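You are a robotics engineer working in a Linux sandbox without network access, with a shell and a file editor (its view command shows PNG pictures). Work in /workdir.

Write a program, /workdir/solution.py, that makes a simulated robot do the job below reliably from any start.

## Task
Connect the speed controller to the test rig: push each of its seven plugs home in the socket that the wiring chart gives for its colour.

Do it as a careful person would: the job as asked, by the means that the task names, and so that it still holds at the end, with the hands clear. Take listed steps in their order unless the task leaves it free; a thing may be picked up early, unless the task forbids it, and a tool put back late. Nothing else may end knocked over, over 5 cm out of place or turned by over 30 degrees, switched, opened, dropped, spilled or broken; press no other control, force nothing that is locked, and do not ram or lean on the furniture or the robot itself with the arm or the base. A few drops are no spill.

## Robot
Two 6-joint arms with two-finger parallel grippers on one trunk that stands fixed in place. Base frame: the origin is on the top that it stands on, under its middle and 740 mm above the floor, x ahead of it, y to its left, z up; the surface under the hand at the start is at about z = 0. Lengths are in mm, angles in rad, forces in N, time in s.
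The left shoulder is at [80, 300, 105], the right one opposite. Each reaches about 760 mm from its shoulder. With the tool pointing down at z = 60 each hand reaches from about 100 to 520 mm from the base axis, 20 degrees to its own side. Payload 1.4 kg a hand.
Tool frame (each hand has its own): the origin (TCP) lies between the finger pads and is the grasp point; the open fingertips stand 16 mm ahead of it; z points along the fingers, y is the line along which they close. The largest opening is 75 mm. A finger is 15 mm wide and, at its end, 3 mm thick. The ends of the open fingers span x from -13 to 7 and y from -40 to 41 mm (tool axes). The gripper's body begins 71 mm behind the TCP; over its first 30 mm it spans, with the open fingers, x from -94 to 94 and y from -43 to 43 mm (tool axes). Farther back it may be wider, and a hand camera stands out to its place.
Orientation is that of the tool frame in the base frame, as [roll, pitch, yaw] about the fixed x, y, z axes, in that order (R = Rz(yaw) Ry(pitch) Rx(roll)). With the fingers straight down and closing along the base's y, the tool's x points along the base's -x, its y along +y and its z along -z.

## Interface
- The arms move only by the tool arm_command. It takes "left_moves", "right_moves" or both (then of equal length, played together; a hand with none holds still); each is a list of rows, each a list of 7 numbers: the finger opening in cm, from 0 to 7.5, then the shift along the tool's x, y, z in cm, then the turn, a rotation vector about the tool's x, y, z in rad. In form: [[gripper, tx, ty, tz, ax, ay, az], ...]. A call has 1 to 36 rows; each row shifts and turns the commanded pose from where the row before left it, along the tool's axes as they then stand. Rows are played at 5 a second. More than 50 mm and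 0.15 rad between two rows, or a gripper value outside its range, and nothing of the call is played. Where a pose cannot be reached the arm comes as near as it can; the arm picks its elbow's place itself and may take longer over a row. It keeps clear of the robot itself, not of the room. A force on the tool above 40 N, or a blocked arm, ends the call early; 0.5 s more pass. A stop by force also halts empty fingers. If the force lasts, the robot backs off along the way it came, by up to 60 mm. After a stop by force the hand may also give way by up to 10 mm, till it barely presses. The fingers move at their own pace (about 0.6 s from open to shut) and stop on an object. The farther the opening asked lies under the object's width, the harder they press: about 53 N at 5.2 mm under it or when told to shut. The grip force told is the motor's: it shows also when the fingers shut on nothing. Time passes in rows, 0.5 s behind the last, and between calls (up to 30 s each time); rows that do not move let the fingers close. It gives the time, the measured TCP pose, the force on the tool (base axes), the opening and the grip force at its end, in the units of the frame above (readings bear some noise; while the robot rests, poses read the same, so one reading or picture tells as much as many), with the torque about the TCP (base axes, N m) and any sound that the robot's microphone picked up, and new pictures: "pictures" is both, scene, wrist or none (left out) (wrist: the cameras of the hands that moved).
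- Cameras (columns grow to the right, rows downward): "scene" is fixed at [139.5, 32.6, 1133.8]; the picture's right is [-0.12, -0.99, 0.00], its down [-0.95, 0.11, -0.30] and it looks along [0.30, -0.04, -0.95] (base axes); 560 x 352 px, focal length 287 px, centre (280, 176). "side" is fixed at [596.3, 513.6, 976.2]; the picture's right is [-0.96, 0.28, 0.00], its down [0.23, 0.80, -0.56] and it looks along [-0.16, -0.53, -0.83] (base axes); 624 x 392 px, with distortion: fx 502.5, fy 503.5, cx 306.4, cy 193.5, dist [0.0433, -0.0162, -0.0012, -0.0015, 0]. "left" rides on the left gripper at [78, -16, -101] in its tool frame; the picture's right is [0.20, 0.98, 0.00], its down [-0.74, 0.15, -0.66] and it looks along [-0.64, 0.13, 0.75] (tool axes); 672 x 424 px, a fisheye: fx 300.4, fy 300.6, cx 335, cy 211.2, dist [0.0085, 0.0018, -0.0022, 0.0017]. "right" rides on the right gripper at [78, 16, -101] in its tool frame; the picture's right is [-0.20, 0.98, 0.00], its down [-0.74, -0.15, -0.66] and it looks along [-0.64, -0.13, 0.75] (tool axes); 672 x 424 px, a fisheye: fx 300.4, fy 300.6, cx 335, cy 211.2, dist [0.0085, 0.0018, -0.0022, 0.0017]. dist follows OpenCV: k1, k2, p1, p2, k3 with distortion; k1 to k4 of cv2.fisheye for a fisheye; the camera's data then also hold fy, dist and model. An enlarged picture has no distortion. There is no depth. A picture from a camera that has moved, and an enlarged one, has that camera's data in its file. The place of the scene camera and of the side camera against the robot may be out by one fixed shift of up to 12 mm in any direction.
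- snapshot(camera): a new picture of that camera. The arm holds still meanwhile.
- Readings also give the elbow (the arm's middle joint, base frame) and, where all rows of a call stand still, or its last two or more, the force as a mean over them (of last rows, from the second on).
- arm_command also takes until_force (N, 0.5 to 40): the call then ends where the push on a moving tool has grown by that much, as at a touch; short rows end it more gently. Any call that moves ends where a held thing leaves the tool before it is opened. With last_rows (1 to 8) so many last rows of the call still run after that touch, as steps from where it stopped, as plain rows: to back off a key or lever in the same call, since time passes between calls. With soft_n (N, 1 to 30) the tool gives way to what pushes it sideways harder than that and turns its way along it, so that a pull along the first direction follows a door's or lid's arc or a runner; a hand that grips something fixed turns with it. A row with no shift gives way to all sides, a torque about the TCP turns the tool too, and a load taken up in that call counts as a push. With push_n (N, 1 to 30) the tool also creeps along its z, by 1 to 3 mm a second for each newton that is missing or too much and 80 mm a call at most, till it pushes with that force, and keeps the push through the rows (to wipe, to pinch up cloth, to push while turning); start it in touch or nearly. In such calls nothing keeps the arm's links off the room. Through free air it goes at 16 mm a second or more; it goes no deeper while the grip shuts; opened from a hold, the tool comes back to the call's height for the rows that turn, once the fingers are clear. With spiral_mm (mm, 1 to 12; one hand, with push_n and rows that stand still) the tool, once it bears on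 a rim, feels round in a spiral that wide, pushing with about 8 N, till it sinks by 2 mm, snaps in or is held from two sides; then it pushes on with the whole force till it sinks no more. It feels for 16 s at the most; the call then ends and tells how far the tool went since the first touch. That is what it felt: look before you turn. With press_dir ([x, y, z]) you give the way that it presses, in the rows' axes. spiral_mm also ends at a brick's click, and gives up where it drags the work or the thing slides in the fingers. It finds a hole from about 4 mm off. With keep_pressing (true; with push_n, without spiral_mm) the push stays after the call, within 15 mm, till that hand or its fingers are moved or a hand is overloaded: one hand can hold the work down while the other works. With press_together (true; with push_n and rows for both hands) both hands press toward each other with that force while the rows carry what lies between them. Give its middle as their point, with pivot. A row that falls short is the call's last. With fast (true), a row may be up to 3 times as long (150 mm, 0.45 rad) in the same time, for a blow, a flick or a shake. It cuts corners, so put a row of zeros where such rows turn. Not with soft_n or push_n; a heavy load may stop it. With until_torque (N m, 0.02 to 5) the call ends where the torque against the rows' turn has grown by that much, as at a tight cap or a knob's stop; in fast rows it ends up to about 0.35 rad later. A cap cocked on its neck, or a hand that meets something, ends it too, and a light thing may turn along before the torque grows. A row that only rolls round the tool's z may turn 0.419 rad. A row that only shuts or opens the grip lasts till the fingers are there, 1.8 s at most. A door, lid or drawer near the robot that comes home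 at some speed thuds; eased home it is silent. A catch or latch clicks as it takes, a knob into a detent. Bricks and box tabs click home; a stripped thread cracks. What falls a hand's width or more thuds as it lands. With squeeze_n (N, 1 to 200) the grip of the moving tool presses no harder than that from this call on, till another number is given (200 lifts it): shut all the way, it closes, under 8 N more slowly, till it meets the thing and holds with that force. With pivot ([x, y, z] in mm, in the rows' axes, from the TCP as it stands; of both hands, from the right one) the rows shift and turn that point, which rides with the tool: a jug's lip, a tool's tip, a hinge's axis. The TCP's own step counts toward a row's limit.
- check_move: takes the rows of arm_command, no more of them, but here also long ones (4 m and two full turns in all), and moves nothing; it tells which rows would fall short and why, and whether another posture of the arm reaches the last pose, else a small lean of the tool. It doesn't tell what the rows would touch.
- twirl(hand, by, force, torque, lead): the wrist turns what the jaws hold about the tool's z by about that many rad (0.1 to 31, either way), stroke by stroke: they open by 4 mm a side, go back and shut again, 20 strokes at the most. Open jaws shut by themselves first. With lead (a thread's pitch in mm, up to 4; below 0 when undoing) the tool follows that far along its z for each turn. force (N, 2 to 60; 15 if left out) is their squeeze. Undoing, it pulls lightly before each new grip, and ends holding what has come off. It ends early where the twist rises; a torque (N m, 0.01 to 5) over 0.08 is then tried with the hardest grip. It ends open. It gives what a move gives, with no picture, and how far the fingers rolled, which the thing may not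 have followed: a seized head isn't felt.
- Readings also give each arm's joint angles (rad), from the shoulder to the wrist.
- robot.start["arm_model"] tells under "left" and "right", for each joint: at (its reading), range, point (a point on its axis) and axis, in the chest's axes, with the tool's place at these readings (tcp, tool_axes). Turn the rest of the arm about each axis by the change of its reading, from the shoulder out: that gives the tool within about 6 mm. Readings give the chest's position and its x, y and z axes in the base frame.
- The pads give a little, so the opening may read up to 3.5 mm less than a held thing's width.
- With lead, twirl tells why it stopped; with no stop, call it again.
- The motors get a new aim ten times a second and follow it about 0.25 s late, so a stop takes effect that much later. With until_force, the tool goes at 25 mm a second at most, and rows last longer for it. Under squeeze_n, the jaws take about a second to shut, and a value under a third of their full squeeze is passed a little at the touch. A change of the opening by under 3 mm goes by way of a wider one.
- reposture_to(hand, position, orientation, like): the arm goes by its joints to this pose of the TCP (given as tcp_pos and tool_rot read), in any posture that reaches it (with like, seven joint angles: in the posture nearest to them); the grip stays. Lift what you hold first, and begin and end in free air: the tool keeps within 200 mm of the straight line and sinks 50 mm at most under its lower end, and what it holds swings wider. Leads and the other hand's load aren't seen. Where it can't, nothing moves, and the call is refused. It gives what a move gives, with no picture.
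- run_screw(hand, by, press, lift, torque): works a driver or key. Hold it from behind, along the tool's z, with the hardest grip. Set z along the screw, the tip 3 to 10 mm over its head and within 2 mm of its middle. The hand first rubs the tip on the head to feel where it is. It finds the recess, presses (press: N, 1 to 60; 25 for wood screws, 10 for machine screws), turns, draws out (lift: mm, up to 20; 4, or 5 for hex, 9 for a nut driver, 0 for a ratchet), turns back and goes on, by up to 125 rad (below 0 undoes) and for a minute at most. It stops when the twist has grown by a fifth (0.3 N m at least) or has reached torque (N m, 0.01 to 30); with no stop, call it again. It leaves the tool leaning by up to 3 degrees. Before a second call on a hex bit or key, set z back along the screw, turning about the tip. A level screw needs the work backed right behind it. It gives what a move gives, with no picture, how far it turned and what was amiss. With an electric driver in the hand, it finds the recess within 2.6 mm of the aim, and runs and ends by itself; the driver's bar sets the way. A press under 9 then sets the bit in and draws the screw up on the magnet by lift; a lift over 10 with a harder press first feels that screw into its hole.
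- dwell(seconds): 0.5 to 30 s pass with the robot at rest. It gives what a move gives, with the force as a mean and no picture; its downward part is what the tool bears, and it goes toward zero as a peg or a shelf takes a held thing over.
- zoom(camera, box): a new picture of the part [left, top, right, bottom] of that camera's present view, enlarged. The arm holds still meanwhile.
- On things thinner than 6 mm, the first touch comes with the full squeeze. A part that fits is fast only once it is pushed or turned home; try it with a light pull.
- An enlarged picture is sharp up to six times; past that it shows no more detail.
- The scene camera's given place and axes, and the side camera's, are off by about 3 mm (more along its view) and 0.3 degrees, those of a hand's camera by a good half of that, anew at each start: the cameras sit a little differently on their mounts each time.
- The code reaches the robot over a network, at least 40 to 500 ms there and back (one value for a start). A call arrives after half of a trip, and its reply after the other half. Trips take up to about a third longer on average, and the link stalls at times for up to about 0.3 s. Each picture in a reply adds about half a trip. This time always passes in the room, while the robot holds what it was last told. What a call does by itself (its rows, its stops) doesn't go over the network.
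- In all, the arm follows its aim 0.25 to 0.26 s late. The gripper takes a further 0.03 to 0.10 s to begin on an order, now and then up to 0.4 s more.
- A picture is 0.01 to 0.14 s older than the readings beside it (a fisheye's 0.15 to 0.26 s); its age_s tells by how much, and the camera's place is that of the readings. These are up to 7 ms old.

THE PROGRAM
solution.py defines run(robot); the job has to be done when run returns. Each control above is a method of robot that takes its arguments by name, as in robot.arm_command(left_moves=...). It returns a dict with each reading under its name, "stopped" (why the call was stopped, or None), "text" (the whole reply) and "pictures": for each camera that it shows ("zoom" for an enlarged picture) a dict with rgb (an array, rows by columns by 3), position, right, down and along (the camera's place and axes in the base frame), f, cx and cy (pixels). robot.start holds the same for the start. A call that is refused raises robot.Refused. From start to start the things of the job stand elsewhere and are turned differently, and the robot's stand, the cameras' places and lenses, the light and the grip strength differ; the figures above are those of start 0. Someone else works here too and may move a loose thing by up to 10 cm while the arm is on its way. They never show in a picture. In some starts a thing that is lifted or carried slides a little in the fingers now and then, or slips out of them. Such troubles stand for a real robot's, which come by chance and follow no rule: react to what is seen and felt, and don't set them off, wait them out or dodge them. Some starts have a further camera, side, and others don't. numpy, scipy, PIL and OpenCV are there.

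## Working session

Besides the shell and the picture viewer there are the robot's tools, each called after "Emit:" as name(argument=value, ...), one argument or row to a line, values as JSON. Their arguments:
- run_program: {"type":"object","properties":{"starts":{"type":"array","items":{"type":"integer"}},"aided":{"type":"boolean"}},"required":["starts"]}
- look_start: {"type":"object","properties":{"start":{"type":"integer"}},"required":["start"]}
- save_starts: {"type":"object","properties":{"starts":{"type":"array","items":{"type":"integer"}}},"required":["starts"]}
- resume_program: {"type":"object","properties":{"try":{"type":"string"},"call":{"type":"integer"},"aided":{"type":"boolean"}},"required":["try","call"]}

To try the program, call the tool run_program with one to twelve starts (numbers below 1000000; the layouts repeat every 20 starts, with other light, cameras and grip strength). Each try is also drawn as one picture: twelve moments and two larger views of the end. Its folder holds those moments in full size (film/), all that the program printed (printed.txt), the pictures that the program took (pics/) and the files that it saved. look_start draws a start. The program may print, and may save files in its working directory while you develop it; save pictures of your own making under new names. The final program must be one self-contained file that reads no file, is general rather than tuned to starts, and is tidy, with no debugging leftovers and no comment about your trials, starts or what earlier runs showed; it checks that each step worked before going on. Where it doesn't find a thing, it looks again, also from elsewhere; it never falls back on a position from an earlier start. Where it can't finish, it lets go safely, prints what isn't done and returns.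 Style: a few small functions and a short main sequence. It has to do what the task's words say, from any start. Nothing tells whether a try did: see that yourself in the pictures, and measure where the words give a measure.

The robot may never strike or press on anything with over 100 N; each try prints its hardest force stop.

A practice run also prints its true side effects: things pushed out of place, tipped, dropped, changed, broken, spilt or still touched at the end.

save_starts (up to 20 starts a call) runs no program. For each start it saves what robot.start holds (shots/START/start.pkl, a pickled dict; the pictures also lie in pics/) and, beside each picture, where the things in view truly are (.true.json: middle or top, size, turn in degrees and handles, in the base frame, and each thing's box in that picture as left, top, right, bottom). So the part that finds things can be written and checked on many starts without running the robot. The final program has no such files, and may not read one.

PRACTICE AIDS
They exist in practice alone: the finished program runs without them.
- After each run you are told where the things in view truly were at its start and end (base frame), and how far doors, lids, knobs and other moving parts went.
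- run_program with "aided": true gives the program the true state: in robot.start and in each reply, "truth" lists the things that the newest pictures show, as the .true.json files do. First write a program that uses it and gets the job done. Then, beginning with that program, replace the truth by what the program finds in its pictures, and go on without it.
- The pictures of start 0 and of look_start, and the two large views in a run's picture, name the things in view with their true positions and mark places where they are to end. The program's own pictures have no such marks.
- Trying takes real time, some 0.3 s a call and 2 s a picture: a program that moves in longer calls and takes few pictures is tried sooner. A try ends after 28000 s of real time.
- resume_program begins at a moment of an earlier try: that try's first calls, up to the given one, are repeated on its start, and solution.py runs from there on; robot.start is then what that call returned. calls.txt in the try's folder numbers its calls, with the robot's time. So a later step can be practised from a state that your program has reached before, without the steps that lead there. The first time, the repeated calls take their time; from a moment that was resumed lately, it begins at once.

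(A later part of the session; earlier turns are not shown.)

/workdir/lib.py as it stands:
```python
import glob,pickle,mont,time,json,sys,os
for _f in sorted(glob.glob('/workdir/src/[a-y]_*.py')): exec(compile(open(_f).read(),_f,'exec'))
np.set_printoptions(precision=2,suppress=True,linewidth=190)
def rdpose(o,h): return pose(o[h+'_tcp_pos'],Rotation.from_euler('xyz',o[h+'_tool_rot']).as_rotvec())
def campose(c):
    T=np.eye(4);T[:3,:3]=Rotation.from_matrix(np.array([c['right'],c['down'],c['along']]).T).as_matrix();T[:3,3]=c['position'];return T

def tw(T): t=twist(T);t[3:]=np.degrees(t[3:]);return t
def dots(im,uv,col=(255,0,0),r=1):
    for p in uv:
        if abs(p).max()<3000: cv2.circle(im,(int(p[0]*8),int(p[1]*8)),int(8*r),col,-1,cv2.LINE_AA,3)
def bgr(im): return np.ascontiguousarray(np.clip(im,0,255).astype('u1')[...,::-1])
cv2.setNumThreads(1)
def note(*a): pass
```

```bash
cd /workdir && cat src/d_arm.py src/e_plan.py
```

```text
# ---------------------------------------------------------------- an arm and its camera

def camera_pose(picture):
    axes = np.transpose([picture["right"], picture["down"], picture["along"]])
    return pose(picture["position"], Rotation.from_matrix(axes).as_rotvec())


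class Arm:
    """One arm, steered in the bench frame.

    Its readings are off by some degrees, so each sight of the rig feeds a Kalman filter that
    holds the joint offsets, the bench's place and a rest error that fades as the arm moves on.
    """

    SPREAD = np.r_[[0.02] * 3, [0.06] * 3, 60, 60, 2, 0.003, 0.003, 0.05, [0.7] * 3, [0.004] * 3]

    def __init__(self, robot, side):
        self.robot, self.side, self.sign = robot, side, 1 if side == "left" else -1
        model, chest = robot.start["arm_model"][side], np.array(robot.start["chest position"])
        self.turning = np.ptp(model["range"], axis=1) > 0
        self.zero, self.limits, points, axes = (np.array(model[key], float)[self.turning]
                                                for key in ("at", "range", "point", "axis"))
        self.axes = list(zip(points + chest, unit(axes)))
        self.tip = pose(model["tcp"] + chest, Rotation.from_matrix(model["tool_axes"]).inv().as_rotvec())
        self.read(robot.start)
        self.command, self.opening, self.heard = self.joints, 75.0, ""
        self.lens = robot.start["pictures"][side]
        self.mount = inv(self.forward(self.joints)[0]) @ camera_pose(self.lens)
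        self.bench, self.errors, self.doubt = np.eye(4), np.zeros(18), np.diag(self.SPREAD ** 2)

    def forward(self, joints):
        """The tool's pose in the base frame at these joint angles, and the Jacobian."""
        chain, lines = np.eye(4), []
        for (point, axis), angle in zip(self.axes, joints - self.zero):
            lines.append((apply(chain, point), chain[:3, :3] @ axis))
            link = pose(point, axis * angle)
            link[:3, 3] -= link[:3, :3] @ point
            chain = chain @ link
        chain, (points, axes) = chain @ self.tip, np.transpose(lines, (1, 0, 2))
        return chain, np.c_[np.cross(axes, chain[:3, 3] - points), axes].T

    def inverse(self, goal, joints, offsets=0.0, margin=0.04):
        """The joint angles nearest to a base-frame pose, and by how far they miss it."""
        weights, best, stride = np.array([1, 1, 1, 200, 200, 200.0]), (joints, np.inf), 0.3
        for _ in range(40):
            tool, jacobian = self.forward(joints + offsets)
            error = weights * np.r_[goal[:3, 3] - tool[:3, 3], twist(goal @ inv(tool))[3:]]
            miss, slope = np.linalg.norm(error), weights[:, None] * jacobian
            best, stride = ((joints, miss), stride) if miss < best[1] else (best, stride / 2)
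            if miss < 0.01 or stride < 1e-3:
                break
            step = np.linalg.solve(slope.T @ slope + (1 + 5 * miss) * np.eye(6), slope.T @ error)
            step *= min(1.0, stride / np.abs(step).max())
            joints = np.clip(joints + step, self.limits[:, 0] + margin, self.limits[:, 1] - margin)
        return best

    def tool(self, errors=None):
        """Where the tool truly is, in the bench frame."""
        errors = self.errors if errors is None else errors
        return (inv(self.bench @ pose(errors[6:9], errors[9:12]))
                @ self.forward(self.joints + errors[:6])[0] @ pose(errors[12:15], errors[15:]))

    def solve(self, goal, near):
        """The joint readings that truly put the tool at a bench-frame pose, and the miss."""
        errors = self.errors
        goal = self.bench @ pose(errors[6:9], errors[9:12]) @ goal @ inv(pose(errors[12:15], errors[15:]))
        return self.inverse(goal, near, errors[:6])

    def reaches(self, goal, margin=0.1):
        """Whether the arm gets to this pose with so many rad left at every joint."""
        joints, miss = self.solve(goal, self.zero * (1, 1, 1, 0.5, 1, 1))
        return miss < 1 and joints[1] > LEAN_LIMIT and np.abs(self.limits - joints[:, None]).min() > margin

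    def learn(self, bench_seen, information):
        """Take in where the camera sees the bench."""
        def misfit(errors):
            return twist(inv(bench_seen) @ inv(self.tool(errors) @ self.mount))

        errors, prior = self.errors, inv(self.doubt)
        for _ in range(3):
            now = misfit(errors)
            slope = np.transpose([(misfit(errors + 1e-4 * e) - now) / 1e-4 for e in np.eye(18)])
            self.doubt = inv(prior + slope.T @ information @ slope)
            errors = errors - self.doubt @ (slope.T @ information @ now + prior @ (errors - self.errors))
        self.errors = errors

    def read(self, reply):
        tool = pose(reply[f"{self.side}_tcp_pos"],
                    Rotation.from_euler("xyz", reply[f"{self.side}_tool_rot"]).as_rotvec())
        self.joints = self.inverse(tool, np.array(reply[f"{self.side}_joint angles"])[self.turning], margin=-1)[0]
        self.gap, self.force = reply[f"{self.side}_finger_gap"], np.array(reply[f"{self.side}_ft_force"])

    def play(self, targets, **options):
        """Command these joint angles, in one row each if that is allowed; return what stopped the arm."""
        before, stopped, path = self.joints, None, []
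        for start, end in zip((self.command, *targets), targets):
            change = twist(inv(self.forward(start)[0]) @ self.forward(end)[0])
            steps = int(max(np.linalg.norm(change[:3]) / 40, np.linalg.norm(change[3:]) / 0.13)) + 1
            path += list(np.linspace(start, end, steps + 1)[1:])
        while len(path) and not stopped:
            poses = [self.forward(joints)[0] for joints in (self.command, *path[:36])]
            rows = [[self.opening / 10, *map(float, twist(inv(a) @ b) / [10, 10, 10, 1, 1, 1])]
                    for a, b in zip(poses, poses[1:])]
            reply = self.robot.arm_command(**{f"{self.side}_moves": rows}, **options)
            self.read(reply)
            stopped = reply["stopped"]
            self.heard += " ".join(line for line in reply["text"].splitlines() if line.startswith("heard"))
            self.command, path = self.joints if stopped else path[:36][-1], path[36:]
        kept = np.r_[np.ones(12), np.full(6, np.exp(-np.abs(self.joints - before).max() / 0.4))]
        self.errors = kept * self.errors
        self.doubt = np.outer(kept, kept) * self.doubt + np.diag((1 - kept ** 2) * self.SPREAD ** 2)
        return stopped

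    def go(self, *goals, speed=30.0, **options):
        """Move through free air on straight lines, by speed mm a row, allowing for friction."""
        path, start = [self.joints], self.tool()
        for goal in goals:
            change = twist(inv(start) @ goal)
            steps = int(max(np.linalg.norm(change[:3]) / speed, np.linalg.norm(change[3:]) / 0.11)) + 1
            for share in np.arange(1, steps + 1) / steps:
                path.append(self.solve(start @ pose(share * change[:3], share * change[3:]), path[-1])[0])
            start = goal
        ahead = path[-1] - path[max(0, len(path) - 3)]
        lead = np.where(np.abs(ahead) > 6e-4, 0.5 * JOINT_SLACK * np.sign(ahead), self.command - self.joints)
        stopped = self.play([joints + lead for joints in path[1:] + path[-1:]], **options)
        self.command = self.joints + np.clip(self.command - self.joints, -1.3 * JOINT_SLACK, 1.3 * JOINT_SLACK)
        if stopped:
            raise Setback(f"the {self.side} arm was stopped: {stopped}")

    def settle(self, goal, tolerance, point=(0, 0, 0), tries=4):
        """Correct the pose until a point that rides with the tool is where the goal puts it."""
        for _ in range(tries):
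            if (np.linalg.norm(apply(self.tool(), point) - apply(goal, point)) < tolerance
                    and np.linalg.norm(twist(inv(goal) @ self.tool())[3:]) < 0.02):
                return
            self.go(goal)

    def press(self, goal, point, *forces):
        """Bear along the bench's x with each force in turn, at a point that rides with the tool.

        The joints are soft, so each is commanded beyond the goal by as much as its load bends it.
        """
        joints = self.solve(goal, self.joints)[0]
        tool, jacobian = self.forward(joints + self.errors[:6])
        way, lever = tool[:3, :3] @ goal[0, :3], tool[:3, :3] @ point
        bend = jacobian.T @ np.r_[way, np.cross(lever, way)] / 1000 / JOINT_STIFFNESS
        path = [self.command]
        for force in forces:
            change = joints + force * bend - path[-1]
            steps = int(np.abs(change).max() / 0.07) + 1
            path += list(path[-1] + np.outer(np.arange(1, steps + 1) / steps, change))
        self.play(path[1:])

    def set_fingers(self, opening):
        self.opening = opening
        self.play([self.command] * 2)

    def holds_plug(self):
        return self.opening == 0 and GAP_HELD[0] < self.gap < GAP_HELD[1]

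    def look(self, points):
        """An enlarged picture that covers these points of the bench frame."""
        rays = unit(apply(inv(self.tool() @ self.mount), points))
        at = self.lens["f"] * np.minimum(np.arccos(rays[:, 2:]), 0.85) * unit(rays[:, :2])
        at = np.clip(at + (self.lens["cx"], self.lens["cy"]), 12, np.subtract(self.lens["rgb"].shape[1::-1], 12))
        box = [int(edge) for edge in (*(at.min(0) - 10), *(at.max(0) + 10))]
        picture = self.robot.zoom(camera=self.side, box=box)["pictures"]["zoom"]
        return View(picture, self.tool() @ self.mount, self.mount, self.gap)

    def sight_rig(self, view, taken, slack=12.0, hidden=None):
        """Correct the arm's and the view's pose by the rig in it; tell whether it was found."""
        seen, share, information = fit_rig(view, inv(view.camera), taken, slack, hidden)
        note('    rig [%d] %.2f'%(view.n,share), tw(inv(self.tool())@inv(seen)@inv(self.mount)))  # dev
        if share > 0.7:
            self.learn(seen, information)
            view.camera = self.tool() @ self.mount
        return share > 0.7

    def find_camera(self):
        """Where the camera sits on the hand, told by where it sees the open fingertips."""
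        tips = np.array([(7, sign * (self.gap / 2 + 1), 16) for sign in (1, -1)])
        view = self.look(apply(self.tool(), np.vstack([tips + (0, 12, 10), tips - (0, 12, 10)])))
        dark = -np.log(view.rgb.max(axis=2) + 20)
        halo = FINGER_END + 2 * np.sign(FINGER_END - (-3, 0, -1)) * (1, 1, 0) + (0, 0, 2) * (FINGER_END[:, 2:] == 0)
        across = []
        for tip, flip in zip(tips, ((1, 1, 1), (1, -1, 1))):
            patches = [(halo * flip, -1.0), (FINGER_END * flip, 1.0)]
            found = match(view, dark, [inv(self.mount) @ pose(tip)], lambda _: patches, 7, 6)[1]
            ray = self.mount[:3, :3] @ unit(found[:3, 3])
            across.append(np.eye(3) - np.outer(ray, ray))
            view.tips = getattr(view, 'tips', []) + [(found, FINGER_END*flip, 0)]  # dev
        return np.linalg.solve(sum(across), sum(a @ tip for a, tip in zip(across, tips)))


# ---------------------------------------------------------------- what is known, and planning

class Job:
    """The arms, the wiring, where the loose plugs were last seen and which are home."""

    def __init__(self, robot):
        self.arms, self.active = [Arm(robot, "left"), Arm(robot, "right")], None
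        self.troubles = (Setback, robot.Refused)
        self.wiring, self.lying, self.first_y = {}, {}, {}
        self.home, self.laid_aside = set(), set()
        self.setbacks = dict.fromkeys(COLOURS, 0)

    def seat(self, colour, depth=0.0):
        """The plug's pose when it is home, or when it lacks -depth of that."""
        return pose((depth - BODY_FRONT, SOCKET_Y[self.wiring[colour]], SOCKET_Z))

    def taken(self):
        return [self.wiring[colour] for colour in self.home]

    def missing(self):
        return [colour for colour in COLOURS if colour not in self.home and colour not in self.lying]

    def inserters(self, colour):
        """The arms that reach this plug's socket with ease, the nearer one first."""
        seat = self.seat(colour)
        arms = [arm for arm in self.arms if arm.reaches(seat @ GRIP, 0.35)]
        return sorted(arms, key=lambda arm: -arm.sign * seat[1, 3])


def raised(matrix, height):
    """The pose lifted straight up to at least this height."""
    return pose((0, 0, max(0.0, height - matrix[2, 3]))) @ matrix


def hand_clearance(job, colour, tool, opening):
    """How far the hand stays from the rig, what stands behind it, the wall and the other plugs."""
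    shares = np.linspace(0, 0.5, 5)[:, None, None, None]
    points = apply(tool, np.vstack([(part[:, None] * shares + part * (1 - shares)).reshape(-1, 3)
                                    for part in hand_parts(opening)]))
    boxes = [(pose((125, 0, 0)), (125, RIG_HALF, RIG_TOP)), (pose((125 + RIG_DEPTH, 0, 0)), (125, RIG_HALF, 170)),
             (pose((0, SIDE_WALL - 200, 0)), (999, 220, 999))]
    boxes += [(job.seat(other), (32, 11, 8)) for other in job.home - {colour}]
    boxes += [(at @ pose((2, 0, 0)), (23, 11, 8)) for other, at in job.lying.items() if other != colour]
    return min(np.linalg.norm(np.maximum(np.abs(apply(inv(at), points)) - half, 0), axis=1).min()
               for at, half in boxes)


def plan_grip(job, arm, colour, plug):
    """The tool's pose and opening for taking a plug from behind, leaning aside if need be, or None."""
    upright = level(plug[:3, 3], heading(plug))
    for lean, opening in itertools.product((0, 10, -10, 20, -20), (36, 29)):
        lift = opening / 2 * np.sin(np.radians(abs(lean)))
        tool = upright @ pose((0, 0, lift), (np.radians(lean), 0, 0)) @ GRIP
        if (hand_clearance(job, colour, tool, opening) > 3 and arm.reaches(tool)
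                and arm.reaches(pose((0, 0, HOVER)) @ tool, 0.05)):
            return tool, opening
    return None


def lead_course(job, colour):
    """Points on the bench near which this plug's lead will lie once the plug is home."""
    socket, bend = job.seat(colour)[1, 3], apply(job.lying[colour], (-70, 0, 0))[1]
    back = np.arange(30.0, 170.0, 5)
    return np.c_[-back, np.interp(back, (40, 170), (socket, np.clip(bend, socket - 50, socket + 50)))]


def in_the_way(job, colour, room=LEAD_ROOM):
    """The loose plugs that this one's lead would cover or come close to."""
    course = lead_course(job, colour)
    return [other for other, at in job.lying.items() if other != colour
            and np.linalg.norm(course - apply(at, (-5, 0, 0))[:2], axis=1).min() < room]


def waits_for(job, colour, other):
    """Where two leads must cross, the inner one goes first; the other way round they would twist."""
    crossing = (job.first_y[colour] - job.first_y[other]) * (job.wiring[colour] - job.wiring[other]) < 0
    return crossing and abs(job.first_y[other]) < abs(job.first_y[colour])


def next_colour(job):
    """The plug that waits for the fewest others and covers the fewest that could go before it."""
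    def trouble(colour):
        covered = [other for other in in_the_way(job, colour, 65) if not waits_for(job, other, colour)]
        return (job.setbacks[colour] // 3, sum(waits_for(job, colour, other) for other in job.lying),
                len(covered), abs(job.first_y[colour]))
    return min(job.lying, key=trouble)


def arm_for(job, colour):
    """An arm that can take the plug, if possible one that also reaches its socket."""
    plug, able = job.lying[colour], job.inserters(colour)
    near = sorted(job.arms, key=lambda arm: -arm.sign * plug[1, 3])
    for arm in sorted(near, key=lambda arm: arm not in able):
        if plan_grip(job, arm, colour, plug):
            return arm
    return near[0]


def free_spot(job, view, colour, wish, arms, avoid=()):
    """A bare place near the wished pose where all these arms can take the plug."""
    def cell(points):
        return (np.asarray(points)[..., :2] - (-300, -450)) / 2

    above = functools.partial(view.flatten, plane=inv(view.camera) @ pose((-150, 0, 3)),
                              width=300, height=900, scale=0.5)
    light = np.log(above(cv2.GaussianBlur(view.rgb, (0, 0), 1) * (1 - view.hand[..., None])) + 25)
    edges = (cv2.morphologyEx(light, cv2.MORPH_GRADIENT, np.ones((3, 3))).max(2) > 0.15).astype(np.uint8)
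    edges[cv2.dilate(above(colour_fields(view, colour)[0]), np.ones((7, 7))) > 0.4] = 0
    paint(edges, cell(apply(job.lying[colour], box_corners((0, 0, 0), (34, 22, 0)))), 0)
    edges[light.max(2) < np.log(26)] = 1
    for point in avoid:
        cv2.circle(edges, tuple(map(int, cell(point))), int(LEAD_ROOM - 22) // 2, 1, -1)
    room = 2 * cv2.distanceTransform(1 - edges, cv2.DIST_L2, 5)
    spots = np.mgrid[-175:-70:5, -350:351:5, 8:9].reshape(3, -1).T
    spine = spots[:, None] + np.outer((-18, -5, 8, 18), wish[:3, 0])
    cost = (np.linalg.norm(spots - wish[:3, 3], axis=1)
            - 12 * np.minimum(view.sample(room, cell(spine)).min(1), 27))
    view.room = room  # dev
    for spot in spots[np.argsort(cost)[:400:2]]:
        plug = level(spot, heading(wish))
        if all(plan_grip(job, arm, colour, plug) for arm in arms):
            note('    spot', spot, 'wish', wish[:2, 3], 'room', view.sample(room, cell(spot + np.outer((-18, -5, 8, 18), wish[:3, 0]))[None]))  # dev
            return plug
    raise Setback("there is no free place to lay it")
```

```bash
cd /workdir && cat src/f_steps.py src/z_dev.py
```

```text
# ---------------------------------------------------------------- looking round

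def take_turn(job, arm):
    """Let this arm alone, or none, work over the bench: draw back the other if it is out."""
    other = job.active
    if other not in (None, arm):
        other.opening = 75.0
        other.go(raised(other.tool(), TRAVEL_Z), inv(other.bench) @ hand_pose((290, 325 * other.sign, 185), 0, 15))
    job.active = arm


def calibrate_camera(arm):
    """Correct the hand camera's given place, by the fingertips against three backgrounds."""
    places = []
    for x, y, z, tilt in ((260, 310, 130, 0), (400, 260, 240, 60), (250, 320, 170, 10)):
        arm.go(hand_pose((x, y * arm.sign, z), 0, tilt))
        places.append(arm.find_camera())
    note('    mount shift', (np.array(places) - arm.mount[:3, 3]).round(1).tolist())  # dev
    arm.mount = pose(np.median(places, axis=0) - arm.mount[:3, 3]) @ arm.mount


def find_rig(arm):
    """Fix the arm's bench frame.  Till then, its poses are in the base frame."""
    for x, y, z, tilt in ((300, 90, 200, 40), (260, 60, 190, 36), (330, 150, 220, 35), (230, 20, 180, 28)):
        arm.go(hand_pose((x, y * arm.sign, z), -8 * arm.sign, tilt))
        view = arm.look(box_corners((x + 190, 0, 35), (0, 420, 45)))
        seen, share, information = search_rig(view, view.camera[2, :3])
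        note(arm.side, 'rig share %.2f' % share)  # dev
        if share > 0.9:
            bench = view.camera @ seen
            arm.bench = level((*bench[:2, 3], 0), heading(bench))
            arm.learn(seen, information)
            return
    raise Setback("the rig was not found")


def read_wiring(arm):
    """Each colour's socket, by the labels and the chart; from other places if the words are not clear."""
    for y, z, tilt in ((110, 420, 68), (40, 420, 72), (190, 420, 64), (90, 370, 76), (140, 450, 70)):
        arm.go(hand_pose((-110, y - 20, 220), -8, 30))
        words = []
        for group in np.split(SOCKET_Y, (2, 5)):
            view = arm.look(box_corners((18, group.mean(), 45), (25, 120, 35)))
            arm.sight_rig(view, (), 25)
            words += [label_word(view, socket) for socket in group]
        arm.go(hand_pose((-130, y, z), -0.1 * y, tilt))
        wiring = match_words(chart_rows(arm.look(box_corners(CHART_GUESS, (0, 330, 200)))), words)
        arm.go(hand_pose((-150, 130, 220), 0, 28))
        if wiring:
            return wiring
    raise Setback("the wiring chart could not be read")


def look_over(job, arm, y, x=-190, z=190, tilt=15):
    """Look down on the bench round y and note where the loose plugs lie."""
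    take_turn(job, arm)
    arm.opening = 75.0
    arm.go(raised(arm.tool(), TRAVEL_Z), hand_pose((x, arm.sign * max(arm.sign * y, 60), z), 0, tilt))
    view = arm.look(box_corners((x + 5 * tilt + 10, y, 0), (125, 210, 0)))
    arm.sight_rig(view, job.taken(), 25)
    for colour in set(COLOURS) - job.home:
        found = plug_on_bench(view, colour, 0.45)
        if found is not None:
            job.lying[colour] = found
            job.first_y.setdefault(colour, found[1, 3])
            note('    see [%d]' % view.n, colour, view.score, tw(found)[[0, 1, 2, 3, 5]])  # dev
    return view


def search(job):
    """Look for the plugs whose place is not known, from one place after another."""
    for place, y in itertools.product(((-190, 190, 15), (-130, 160, 12), (-200, 135, 0)), (170, 40, 310)):
        for arm in sorted(job.arms, key=lambda arm: arm is not job.active):
            if job.missing():
                look_over(job, arm, arm.sign * y, *place)


def look_at_socket(job, arm, colour):
    """The pose of the plug in this colour's socket, or None; of two looks, the one that is deeper."""
    seat, seen = job.seat(colour), []
    take_turn(job, arm)
    arm.opening = 75.0
    for offset in ((-50, 0, 85), (-25, 12 * arm.sign, 55)):
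        arm.go(raised(arm.tool(), 100), pose(offset) @ seat @ GRIP)
        view = arm.look(box_corners(seat[:3, 3], (30, 75, 35)))
        arm.sight_rig(view, job.taken())
        plug = plug_in_socket(view, seat)
        note('  check [%d]' % view.n, colour, view.score, None if plug is None else tw(inv(seat) @ plug)[:3])  # dev
        if plug is not None and plug[0, 3] > seat[0, 3] - HOME_GAP:
            return plug
        seen += [] if plug is None else [plug]
    return max(seen, key=lambda plug: plug[0, 3], default=None)


# ---------------------------------------------------------------- handling a plug

def measure_grip(arm, grip):
    """Where the held plug sits in the hand, if it is held well."""
    view = arm.look(apply(arm.tool() @ grip, box_corners((0, 0, 0), (22, 22, 18))))
    found = plug_in_hand(view, arm.mount, grip)
    note('    in hand [%d]' % view.n, view.score, None if found is None else tw(GRIP @ found)[[0, 1, 2, 4]], 'gap', arm.gap)  # dev
    if found is None or not arm.holds_plug() or (np.abs(twist(GRIP @ found)) > (7, 3, 6, 0.2, 0.25, 0.2)).any():
        raise Setback("it does not sit well in the fingers")
    return found


def grasp(arm, tool):
    """Come down to this pose and shut the fingers on the plug."""
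    arm.go(pose((0, 0, 25)) @ tool, tool, speed=15)
    arm.settle(tool, 1.5, tries=3)
    arm.set_fingers(0)
    note('    closed', arm.gap, tw(inv(tool) @ arm.tool()))  # dev
    if not arm.holds_plug():
        raise Setback("the fingers did not close on the plug alone")


def pick(job, arm, colour):
    """Take the plug off the bench, looking at it again from close by till it is where it was thought."""
    plug, steady = job.lying.pop(colour), False
    for _ in range(4):
        tool, arm.opening = plan_grip(job, arm, colour, plug) or (None, arm.opening)
        if tool is None:
            raise Setback("the hand cannot get at it")
        if steady:
            return grasp(arm, tool)
        above = pose((0, 0, HOVER)) @ tool
        arm.go(*[raised(above, TRAVEL_Z)] * int(arm.tool()[2, 3] > TRAVEL_Z), above)
        view = arm.look(np.vstack([apply(plug, box_corners((0, 0, 0), (50, 50, 0))),
                                   box_corners((0, apply(plug, (40, 0, 0))[1], SOCKET_Z), (0, 60, 20))]))
        arm.sight_rig(view, job.taken())
        found = plug_on_bench(view, colour, 0.35)
        if found is None:
            break
        note('    plug [%d]' % view.n, view.score, tw(inv(plug) @ found), 'opening', arm.opening)  # dev
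        steady = (np.linalg.norm(found[:3, 3] - plug[:3, 3]) < 12 and found[:3, 0] @ plug[:3, 0] > 0.95)
        plug = found
    raise Setback("it is no longer where it was")


def carry(arm, goal):
    """Lift the plug over the others, clear of the rig, and bring it to the goal."""
    start = raised(arm.tool() @ inv(GRIP), CARRY_Z)
    clear = pose((min(0.0, -60 - start[0, 3]), 0, 0)) @ start
    arm.go(*(at @ GRIP for at in (start, clear, raised(goal, CARRY_Z), goal)), speed=12, until_force=SNAG_FORCE)
    note('    carried', arm.force, 'gap', arm.gap)  # dev
    if not arm.holds_plug():
        raise Setback("it slipped on the way")


def let_go(arm):
    """Open the fingers and draw them up and away."""
    arm.set_fingers(32.0)
    arm.go(pose((0, 0, HOVER)) @ arm.tool() @ pose((0, 0, -10)), speed=15)


def lay_down(arm, spot):
    carry(arm, pose((0, 0, 6)) @ spot)
    arm.go(spot @ GRIP, speed=3)
    let_go(arm)


def line_up(job, arm, colour, grip):
    """Bring the nose to the socket's mouth, measuring plug and socket on the way."""
    for depth, slack in ((-40, 8), (-16, 0)):
        arm.settle(job.seat(colour, depth) @ inv(grip), 2, tries=2)
        grip = measure_grip(arm, grip)
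        view = arm.look(box_corners(job.seat(colour, BODY_FRONT)[:3, 3], (0, 120, 40)))
        held = np.zeros_like(view.hand)
        paint(held, view.pixels(apply(inv(arm.mount) @ grip, box_corners((3, 0, 0), (25, 12, 10)))), 1.0)
        if not arm.sight_rig(view, job.taken(), slack, held):
            raise Setback("the socket is not to be seen")
    nose = apply(grip, (NOSE_TIP, 0, 0))
    for _ in range(5):
        arm.go(job.seat(colour, -14) @ inv(grip))
        miss = apply(inv(job.seat(colour)) @ arm.tool(), nose)
        if np.linalg.norm(miss[1:]) < 0.6:
            break
    note('    tip', miss - (25, 0, 0), _)  # dev
    return grip


def push_home(job, arm, colour, grip):
    """Push the lined-up plug in till it snaps and try it with a light pull; tell whether it holds."""
    def press(depth, *forces):
        if not arm.holds_plug():
            raise Setback("it slipped at the socket")
        arm.press(job.seat(colour, depth) @ inv(grip), apply(grip, (20, 0, 0)), *forces)
        note('    press', round(depth, 1), forces, 'tip', apply(inv(job.seat(colour)) @ arm.tool() @ grip, (25, 0, 0)) - (25, 0, 0), arm.force)  # dev
        return (inv(job.seat(colour)) @ arm.tool() @ grip)[0, 3]

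    before = len(arm.heard)
    press(-10, 1, 2, 2)
    if press(-6, 3, 4, 5, 6, 6) > -7.5:
        for force in PUSH_FORCES:
            rest = press(0, force, force, 0)
            if "snap" in arm.heard[before:]:
                break
        press(rest, -PULL_FORCE, -PULL_FORCE)
        if press(rest, 0, 0) > rest - 2.5 and arm.heard.rfind("snap", before) > arm.heard.rfind("pop", before):
            return True
    press(-18, -PULL_FORCE, 0, 0)
    return False


def insert(job, arm, colour):
    """Seat the plug that is held in front of its socket."""
    grip = inv(GRIP)
    for _ in range(3):
        grip = line_up(job, arm, colour, grip)
        if push_home(job, arm, colour, grip):
            job.home.add(colour)
            return let_go(arm)
    raise Setback("it does not go home")


def put_back(arm, place):
    """After a setback, bring what is still held back to its place, or else just down, and lift the hand."""
    if arm.opening == 0 and arm.gap > 10 and arm.tool()[2, 3] > 26:
        with contextlib.suppress(Setback):
            carry(arm, pose((0, 0, 6)) @ place)
        with contextlib.suppress(Setback):
            here = arm.tool() @ inv(GRIP)
            low = level((min(here[0, 3], -45), here[1, 3], 10), heading(here)) @ GRIP
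            arm.go(raised(low, arm.tool()[2, 3]), low, speed=6, until_force=SNAG_FORCE)
    let_go(arm)


@contextlib.contextmanager
def attempt(job, arm, colour, place):
    """Run a step on a plug; if it fails, put the plug back and find out where things lie now."""
    try:
        yield
    except job.troubles as trouble:
        print(f"{colour} plug: {trouble}")
        note('!!', colour, trouble)  # dev
        job.setbacks[colour] += 1
        job.lying.pop(colour, None)
        put_back(arm, place)
        look_over(job, arm, place[1, 3])
        search(job)


# ---------------------------------------------------------------- the job

def survey(job):
    """Find the rig with both arms, read the wiring and find the plugs."""
    for arm in job.arms:
        calibrate_camera(arm)
    for arm in reversed(job.arms):
        take_turn(job, arm)
        find_rig(arm)
    job.wiring = read_wiring(job.active)
    search(job)


def move_plug(job, colour, wish, takers=(), avoid=()):
    """Lay a plug on a free spot near the wished pose, where the takers can get at it too."""
    arm, plug = arm_for(job, colour), job.lying[colour]
    with attempt(job, arm, colour, plug):
        view = look_over(job, arm, (plug[1, 3] + 2 * wish[1, 3]) / 3)
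        spot = free_spot(job, view, colour, wish, [arm, *takers], avoid)
        pick(job, arm, colour)
        lay_down(arm, spot)
        look_over(job, arm, spot[1, 3])
        search(job)


def work_on(job, colour):
    """Do the next thing for this plug: clear its way, pass it to the other hand, or seat it."""
    blockers = [other for other in in_the_way(job, colour) if other not in job.laid_aside]
    arm, able, plug = arm_for(job, colour), job.inserters(colour), job.lying[colour]
    note('==', colour, 'subject', blockers[0] if blockers else colour, arm.side, 'blockers', blockers)  # dev
    if blockers:
        job.laid_aside.add(blockers[0])
        move_plug(job, blockers[0], job.lying[blockers[0]], avoid=lead_course(job, colour))
    elif arm not in able:
        wish = level((-120, job.seat(colour)[1, 3] - 90 * able[0].sign, 8), 15 * able[0].sign)
        move_plug(job, colour, wish, able[:1])
    else:
        with attempt(job, arm, colour, plug):
            look_over(job, arm, plug[1, 3])
            pick(job, arm, colour)
            carry(arm, job.seat(colour, -40))
            insert(job, arm, colour)


def check_sockets(job):
    """Look at the socket of every plug that is not on the bench; seat again one that is not quite in."""
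    for colour in sorted(set(COLOURS) - set(job.lying), key=job.wiring.get):
        arm = job.inserters(colour)[0]
        plug = look_at_socket(job, arm, colour)
        if plug is None:
            job.home.discard(colour)
        elif colour not in job.home or plug[0, 3] < -BODY_FRONT - HOME_GAP:
            job.home.discard(colour)
            with attempt(job, arm, colour, level((-80, plug[1, 3], 8))):
                arm.opening = 36.0
                grasp(arm, job.seat(colour, plug[0, 3] + BODY_FRONT) @ GRIP)
                insert(job, arm, colour)
    for arm in job.arms:
        arm.heard = ""
    search(job)


def connect_all(job):
    """Seat plug after plug; check the sockets when one is heard to pop out, and at the end."""
    for _ in range(MOST_STEPS):
        if not job.lying or any("pop" in arm.heard for arm in job.arms):
            check_sockets(job)
        if not job.lying:
            return
        work_on(job, next_colour(job))


def run(robot):
    job = Job(robot)
    try:
        survey(job)
        connect_all(job)
    except job.troubles as trouble:
        print(f"Giving up: {trouble}")
    with contextlib.suppress(*job.troubles):
        take_turn(job, None)
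    undone = [colour for colour in COLOURS if colour not in job.home]
    print("Not connected: " + ", ".join(undone) if undone else "All seven plugs are home.")


# ======== development only
import pickle, time, traceback
np.set_printoptions(precision=1, suppress=True, linewidth=200)
cv2.setNumThreads(1)
def tw(T): t=twist(T);t[3:]=np.degrees(t[3:]);return t
LOG=[];NOTES=[]
def note(*a): NOTES.append(' '.join(map(str,a)))
class Spy:
    def __init__(s,robot): s.r=robot;s.start=robot.start;s.Refused=robot.Refused;s.n=0;s.t=0
    def __getattr__(s,name):
        def f(**k):
            o=getattr(s.r,name)(**k);s.n+=1;s.t=o.get('time_s',s.t)
            if name=='arm_command':
                extra=[l for l in o['text'].split('\n') if l and 'joints allow' not in l and 'stops so far' not in l and not l.startswith('stopped') and not l.startswith(('left_','right_','time_s','chest'))]
                if extra or o['stopped']: note('  *[%d] %.0fs'%(s.n,s.t),o['stopped'] or '',' | '.join(extra)[:300])
            return o
        return f
_look=Arm.look
def look(s,points):
    v=_look(s,points);v.n=s.robot.n+1
    LOG.append(dict(n=v.n,t=s.robot.t,side=s.side,camera=v.camera.copy(),mount=s.mount.copy(),gap=s.gap,f=v.f,centre=v.centre,fn=[f.name for f in traceback.extract_stack()[-4:-1]],joints=s.joints.copy(),view=v))
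    if len(LOG)>6: flush(LOG[-7])
    return v
def flush(l):
    if 'view' in l: v=l.pop('view');l['after']=v.camera;l['notes']={k:getattr(v,k) for k in ('tips','plugs','room') if hasattr(v,k)}
Arm.look=look
_play=Arm.play;WALL=[999.]
def play(s,targets,**k):
    if s.side=='right':
        for j in targets:
            chain=np.eye(4)
            for (p,a),ang in list(zip(s.axes,j-s.zero))[:2]:
                l=pose(p,a*ang);l[:3,3]-=l[:3,:3]@p;chain=chain@l
            ELBOW.append(apply(chain,s.axes[2][0])[1])
        WALL[0]=s.bench[1,3]-500
    return _play(s,targets,**k)
ELBOW=[];Arm.play=play
_run=run
def run(robot):
    t=time.process_time();spy=Spy(robot)
    try: _run(spy)
    except Exception: print(traceback.format_exc()[-900:])
    for l in LOG: flush(l)
    pickle.dump(LOG,open('log.pkl','wb'));open('notes.txt','w').write('\n'.join(NOTES)+'\n')
    print('elbow room %.0f'%(min(ELBOW)-WALL[0]-57), ''.join(n.split()[1][0]+('' if n.split()[1]==n.split()[3] else '(%s)'%n.split()[3][0]) for n in NOTES if n.startswith('==')), 'cpu %.0f s, robot %.0f s, calls %d, pictures %d'%(time.process_time()-t,spy.t,spy.n,len(LOG)))
```

```bash
cd /workdir && cat t_lay.py | head -30; python t_lay.py | head -40; cat runs/013_start25/notes.txt | grep -v "rig \[" | cut -c1-170 | head -150
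```

```text
from lib import *
def layout(s):
    T={}
    for c in ('scene','side','left','right'):
        f=f'shots/{s}/pics/000_{c}.true.json'
        if os.path.exists(f):
            d=json.load(open(f))
            for t in d['things']: T[t['name']]=t
    return T
if __name__=='__main__':
  for s in range(20):
    T=layout(s);g=T['green loom lead']['corners'];r=[p for p in g if p[2]>12];
    b=[p for p in T['blue loom lead']['corners'] if p[2]>12]
    y0=r[0][1]+56 if r else np.nan;fx=r[0][0]+206 if r else np.nan
    print(s,'face~%.0f y0 %.0f'%(fx,y0),' '.join('%s(%.0f,%.0f)'%(c[0],T[c+' loom plug']['centre'][0]-fx,T[c+' loom plug']['centre'][1]-y0) for c in ('white','red','blue','green','purple','yellow','orange') if c+' loom plug' in T),'tray',T.get('scrap tray',{}).get('centre'))
0 face~490 y0 20 w(-73,247) r(-112,97) b(-148,43) g(-152,-66) p(-55,-89) y(-117,-232) o(-102,-274) tray [335.0, 480.0, 13.0]
1 face~490 y0 20 w(-75,301) r(-78,83) b(-133,69) g(-135,-43) p(-42,-122) y(-111,-223) o(-125,-292) tray [335.0, 480.0, 13.0]
2 face~490 y0 70 w(-67,241) r(-81,114) b(-135,70) g(-119,-29) p(-49,-146) y(-61,-250) o(-64,-295) tray [335.0, 530.0, 13.0]
3 face~490 y0 20 w(-69,302) r(-85,95) b(-144,28) g(-121,-34) p(-88,-111) y(-83,-238) o(-86,-319) tray [335.0, 480.0, 13.0]
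4 face~490 y0 20 w(-71,260) r(-57,94) b(-126,86) g(-118,-16) p(-91,-139) y(-70,-235) o(-103,-277) tray [335.0, 480.0, 13.0]
5 face~390 y0 20 w(-58,306) r(-97,131) b(-143,65) g(-133,-9) p(-93,-143) y(-65,-247) o(-94,-285) tray [235.0, 480.0, 13.0]
6 face~490 y0 -30 w(-92,293) r(-37,105) b(-139,53) g(-144,-17) p(-47,-82) y(-80,-231) o(-99,-285) tray [335.0, 430.0, 13.0]
7 face~490 y0 70 w(-63,258) r(-99,112) b(-161,49) g(-128,-12) p(-37,-112) y(-46,-220) o(-121,-269) tray [335.0, 530.0, 13.0]
8 face~490 y0 70 w(-74,268) r(-100,149) b(-123,46) g(-149,-47) p(-74,-71) y(-48,-210) o(-100,-296) tray [335.0, 530.0, 13.0]
9 face~440 y0 20 w(-73,299) r(-34,115) b(-162,67) g(-111,-31) p(-78,-114) y(-59,-199) o(-119,-308) tray [285.0, 480.0, 13.0]
10 face~490 y0 20 w(-100,301) r(-99,137) b(-121,56) g(-131,-11) p(-57,-125) y(-85,-234) o(-91,-294) tray [335.0, 480.0, 13.0]
11 face~490 y0 20 w(-44,247) r(-40,96) b(-145,25) g(-120,-45) p(-111,-133) y(-116,-243) o(-53,-317) tray [335.0, 480.0, 13.0]
12 face~490 y0 20 w(-74,234) r(-110,117) b(-163,28) g(-155,-65) p(-99,-117) y(-55,-222) o(-130,-283) tray [335.0, 480.0, 13.0]
13 face~490 y0 20 w(-85,259) r(-100,132) b(-102,51) g(-105,-22) p(-94,-125) y(-66,-243) o(-107,-299) tray [335.0, 480.0, 13.0]
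14 face~490 y0 20 w(-97,304) r(-79,126) b(-113,32) g(-114,-60) p(-70,-117) y(-115,-248) o(-71,-294) tray [335.0, 480.0, 13.0]
15 face~490 y0 20 w(-71,253) r(-108,143) b(-116,55) g(-151,-35) p(-50,-112) y(-74,-246) o(-101,-285) tray [335.0, 480.0, 13.0]
16 face~490 y0 20 w(-88,299) r(-91,129) b(-134,31) g(-137,-47) p(-60,-143) y(-105,-238) o(-111,-291) tray [335.0, 480.0, 13.0]
17 face~490 y0 20 w(-43,285) r(-36,128) b(-106,59) g(-158,-39) p(-46,-97) y(-67,-219) o(-103,-304) tray [335.0, 480.0, 13.0]
18 face~490 y0 20 w(-90,309) r(-35,114) b(-107,28) g(-116,-46) p(-57,-114) y(-43,-212) o(-105,-294) tray [335.0, 480.0, 13.0]
19 face~490 y0 -30 w(-106,286) r(-77,132) b(-117,83) g(-130,-28) p(-37,-74) y(-56,-252) o(-104,-326) tray [335.0, 430.0, 13.0]
    mount shift [[-1.3, 2.3, -2.0], [-1.3, 2.6, -1.3], [6.3, -2.3, -11.1]]
    mount shift [[-7.6, -4.0, 9.4], [2.5, 0.9, 0.6], [1.3, 0.8, -0.1]]
right rig share 1.00
left rig share 1.00
chart ['red', 'orange', 'yellow', 'green', 'blue', 'purple'] [3 4 1 2 5 0] [[72.0, 71.0, 56.0, 61.0, 58.0, 71.0], [95.0, 97.0, 94.0, 93.0, 96.0, 93.0]]
    see [27] red 0.85 [-95.7 137.    8.1  -0.  -95.4]
    see [27] blue 0.85 [-141.8   70.6    8.    -0.   -94.5]
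    see [27] white 0.9 [-64.  306.8   7.9  -0.3  -0.5]
    see [30] purple 0.84 [ -91.3 -149.     7.9    0.    95. ]
    see [30] orange 0.8 [ -99.2 -285.8    8.1    0.1    1.3]
    see [30] yellow 0.73 [ -69.9 -247.1    7.9    0.    -0.2]
    see [30] green 0.6 [-132.9  -14.7    7.8   -0.1   85.6]
== green subject green right blockers []
    see [32] purple 0.85 [ -91.  -149.7    7.9    0.1   95. ]
    see [32] orange 0.8 [ -99.2 -286.3    8.1   -0.1    1.5]
    see [32] yellow 0.76 [ -70.2 -247.6    8.1    0.    -1. ]
    see [32] green 0.82 [-132.5  -14.7    7.8   -0.    86.5]
    see [32] red 0.79 [-95.3 138.1   8.   -0.1 -95.9]
    see [32] blue 0.78 [-141.3   71.8    7.9   -0.1  -94.6]
    plug [34] 0.57 [ 3.2  1.  -0.2 -0.1  0.1 -0. ] opening 36
    closed 20.0 [ 0.6  2.3 -0.7 -0.4  0.3  0.2]
    carried [ 0.5  0.4 -0.2] gap 20.0
    in hand [39] 0.72/0.93 [-0.5 -0.4  1.4  0.6] gap 20.0
    in hand [43] 0.74/0.76 [-1.4 -0.2  1.7  0.7] gap 20.0
    tip [-13.    0.3   0.5] 0
    press -10 (1, 2, 2) tip [-8.1 -1.3 -0. ] [-2.3 -0.6 -1.2]
    press -6 (3, 4, 5, 6, 6) tip [-3.3 -2.6  0.4] [-6.3 -1.4 -2.1]
  *[47] 96s  heard: snap
    press 0 (15.0, 15.0, 0) tip [ 0.3 -0.8 -0.2] [-0.4  1.   0.1]
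    press 0.3 (-4.0, -4.0) tip [-1.9  1.4 -1. ] [ 2.   0.4 -0.1]
    press 0.3 (0, 0) tip [ 1.  -1.3 -0. ] [-0.5  0.8 -1.1]
== blue subject red left blockers ['red']
    see [55] red 0.85 [-95.8 137.    8.1  -0.1 -95.6]
    see [55] blue 0.86 [-141.9   70.5    8.    -0.1  -94.4]
    see [55] white 0.85 [-64.  306.9   7.9  -0.3  -0.4]
    spot [-90  80   8] wish [-95.3 138.1] room [[30.5 31.5 29.6 28.5]]
    plug [57] 0.64 [ 0.3 -0.4 -0.1 -0.4  0.5 -0. ] opening 36
    closed 20.5 [-0.  -0.   0.   0.2 -0.2 -0.3]
    carried [0.6 1.1 0.3] gap 20.5
    see [65] red 0.82 [-90.4  81.6   8.1  -0.1 -97.9]
    see [65] blue 0.84 [-141.8   71.     8.1   -0.1  -94.5]
== blue subject blue left blockers []
    see [67] red 0.82 [-90.4  81.6   8.1  -0.1 -97.8]
    see [67] blue 0.84 [-141.8   70.9    8.1   -0.1  -94.6]
    plug [69] 0.81 [ 1.2 -0.4 -0.1 -0.2  0.5 -0.1] opening 36
    closed 20.4 [ 0.3 -1.1  0.5  0.3  0.1  0. ]
    carried [-0.1 -0.6  0.3] gap 20.4
    in hand [76] 0.91/0.91 [-0.   0.2  0.8  1.2] gap 20.4
    in hand [79] 0.92/0.89 [-0.5  0.1  1.   1.1] gap 20.4
    tip [-14.3   0.5  -1.3] 4
    press -10 (1, 2, 2) tip [-8.9  0.5 -0.2] [-3.2  1.  -0.1]
    press -6 (3, 4, 5, 6, 6) tip [-3.6  1.2  0.4] [-6.3  0.4 -0.3]
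  *[87] 183s  heard: snap
    press 0 (15.0, 15.0, 0) tip [ 0.4  0.6 -0.7] [-3.1  0.7 -0.7]
    press 0.4 (-4.0, -4.0) tip [-0.9 -0.6 -1. ] [1.2 0.7 1.1]
    press 0.4 (0, 0) tip [ 0.4  0.3 -0.1] [ 0.   0.3 -0.2]
== red subject red left blockers []
    see [94] red 0.84 [-90.4  81.6   8.1  -0.1 -97.8]
    plug [96] 0.74 [ 0.8 -0.5 -0.1 -0.5  0.5 -0.2] opening 36
    closed 20.1 [-0.   0.2 -0.1  0.1 -0.2 -0. ]
    carried [-0.2  0.4  0.4] gap 20.1
    in hand [101] 0.98/0.87 [0.2 0.1 0.3 1. ] gap 20.1
    in hand [104] 0.98/0.89 [-0.4  0.   0.5  1.1] gap 20.1
    tip [-15.1   0.1  -2. ] 4
    press -10 (1, 2, 2) tip [-9.3  0.6 -0.3] [-1.9  1.  -1.5]
    press -6 (3, 4, 5, 6, 6) tip [-3.9  2.   0.2] [-4.3  1.1 -2.1]
  *[112] 229s  heard: snap
    press 0 (15.0, 15.0, 0) tip [ 0.1  0.6 -0.8] [-1.6  2.5 -1.2]
    press 0.1 (-4.0, -4.0) tip [-2.9 -2.3 -1.1] [ 4.3 -2.   0.3]
    press 0.1 (0, 0) tip [-0.2 -0.2 -0.2] [ 1.8 -2.3 -0.6]
== purple subject yellow right blockers ['yellow']
    see [120] purple 0.83 [ -91.1 -148.4    7.8    0.    94.9]
    see [120] orange 0.67 [ -99.  -285.4    8.     0.     1.3]
    see [120] yellow 0.57 [ -70.  -247.9    8.     0.1    1.3]
    spot [ -75 -340    8] wish [ -70.2 -247.6] room [[29.7 31.9 34.3 38.4]]
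    plug [122] 0.71 [ 0.   0.8  0.   0.2  0.5 -1.8] opening 29
    closed 20.3 [-0.6  0.7  0.6 -0.2 -0.1 -0. ]
  *[127] 266s stopped in row 19 (right hand): the force on the tool changed by as much as was asked; the commanded pose now lies on the row's line, as far along as the to
!! yellow the right arm was stopped: stopped in row 19 (right hand): the force on the tool changed by as much as was asked; the commanded pose now lies on the row's line,
    see [132] purple 0.84 [ -91.2 -148.3    7.8    0.    94.5]
    see [132] orange 0.55 [ -98.8 -286.9    8.     0.1    4.2]
    see [132] yellow 0.51 [ -96.1 -320.7    8.     0.    -4.7]
== purple subject purple right blockers []
    see [134] purple 0.84 [ -91.2 -148.9    7.9    0.1   95.1]
    see [134] orange 0.68 [ -99.3 -285.6    8.    -0.     1.2]
    see [134] yellow 0.59 [ -96.4 -320.9    8.     0.    -2. ]
    plug [136] 0.71 [ 2.1  0.8 -0.1  0.2  0.6 -0.3] opening 36
    closed 19.9 [ 0.5  1.9  0.5 -0.4 -0.2  0.2]
    carried [ 0.9 -0.2  0.1] gap 19.9
    in hand [140] 0.82/0.76 [ 0.1 -0.4  1.5  0.7] gap 19.9
    in hand [144] 0.83/0.93 [-0.7 -0.3  1.8  1.1] gap 19.9
    tip [-13.7  -0.2  -0.3] 2
    press -10 (1, 2, 2) tip [-8.2 -1.3 -0.2] [-2.2 -0.1 -1.1]
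    press -6 (3, 4, 5, 6, 6) tip [-3.6 -1.9  0.6] [-3.2 -0.2 -0.3]
  *[150] 315s  heard: snap
    press 0 (15.0, 15.0, 0) tip [ 1.  -1.1 -0.3] [-2.2 -0.2 -2. ]
    press 1.0 (-4.0, -4.0) tip [-0.6  0.8 -1.1] [3.3 0.1 0.7]
    press 1.0 (0, 0) tip [ 0.7 -0.8 -0.7] [-1.4 -1.1  0.3]
== yellow subject yellow right blockers []
    see [157] orange 0.58 [ -99.  -284.8    8.    -0.1   -0.1]
!! yellow it is no longer where it was
    see [163] orange 0.64 [ -98.8 -285.2    8.    -0.1   -0.6]
    see [165] orange 0.64 [ -99.1 -285.5    8.    -0.     1.3]
    see [165] yellow 0.55 [ -97.  -319.6    8.1    0.    -4.4]
== yellow subject yellow right blockers []
    see [167] orange 0.65 [ -98.9 -285.3    8.    -0.1   -0.5]
!! yellow it is no longer where it was
    see [173] orange 0.58 [ -98.6 -285.     8.    -0.1    0.1]
    see [175] orange 0.66 [ -99.2 -285.5    8.     0.     1.4]
    see [175] yellow 0.59 [ -96.4 -320.1    8.    -0.    -1.4]
== white subject white left blockers []
    see [178] white 1.07 [-63.3 306.9   8.    0.   -1. ]
    plug [180] 1.08 [ 0.7  0.2 -0.2 -0.2 -0.3  0.1] opening 36
    closed 19.8 [ 0.5 -0.3 -0.4 -0.2 -0.3 -0.3]
    carried [1.  0.3 0.9] gap 19.9
    in hand [184] 1.07/0.72 [0.5 0.1 1.  1. ] gap 19.9
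    in hand [188] 1.08/0.87 [-0.1  0.   1.1  1.1] gap 19.9
    tip [-13.   -0.2   0.8] 4
    press -10 (1, 2, 2) tip [-9.2  0.4  0.1] [-0.6  0.2 -2.5]
    press -6 (3, 4, 5, 6, 6) tip [-3.7  1.4  0.9] [-7.1  0.1 -0.6]
  *[196] 418s  heard: snap
    press 0 (15.0, 15.0, 0) tip [ 0.5  0.4 -0.3] [-0.8  0.4 -2. ]
    press 0.5 (-4.0, -4.0) tip [-0.7 -1.1 -0.9] [ 4.3 -0.7  0.3]
    press 0.5 (0, 0) tip [ 0.6  0.5 -0.3] [ 0.7 -0.2  0.8]
== orange subject orange right blockers []
    see [204] orange 0.52 [ -98.9 -285.     8.     0.     2. ]
    plug [206] 0.67 [ 1.  -2.7  0.   0.2  0.4 -0.3] opening 29
    closed 21.8 [-2.2  1.8  1.9  0.2 -1.  -0.6]
!! orange the fingers did not close on the plug alone
    see [213] orange 0.6 [ -96.2 -289.4    8.     0.     0.4]
== orange subject orange right blockers []
    see [215] orange 0.52 [ -95.8 -290.6    8.     0.1    1.5]
!! orange the hand cannot get at it
    see [219] orange 0.54 [ -95.8 -290.6    8.     0.1    1.6]
== orange subject orange right blockers []
    see [221] orange 0.48 [ -95.8 -290.4    8.     0.1    2.1]
!! orange the hand cannot get at it
    see [225] orange 0.52 [ -96.  -290.7    8.     0.1    2.1]
== yellow subject yellow right blockers []
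    see [227] orange 0.64 [ -96.2 -288.8    8.    -0.1   -2.9]
    plug [229] 0.45 [ 1.  -1.4  0.1  0.  -0.1 -9.1] opening 29
  *[232] 490s stopped in row 2 (right hand): the force on the tool passed its limit at 44 N (the readings are from after the stop); the commanded pose is now the measured
!! yellow the right arm was stopped: stopped in row 2 (right hand): the force on the tool passed its limit at 44 N (the readings are from after the stop); the commanded p
    see [237] orange 0.66 [ -93.7 -286.7    8.    -0.1   -2.9]
    see [239] orange 0.69 [ -94.  -288.3    8.     0.     1.4]
    see [247] orange 0.77 [ -93.9 -288.5    8.    -0.     1.8]
    see [249] orange 0.49 [ -93.7 -286.     8.    -0.1   -1.7]
    see [249] yellow 0.54 [ -94.1 -310.7    7.9    0.1    5.9]
== yellow subject yellow right blockers []
    see [251] orange 0.49 [ -93.4 -285.8    8.    -0.1   -2. ]
```

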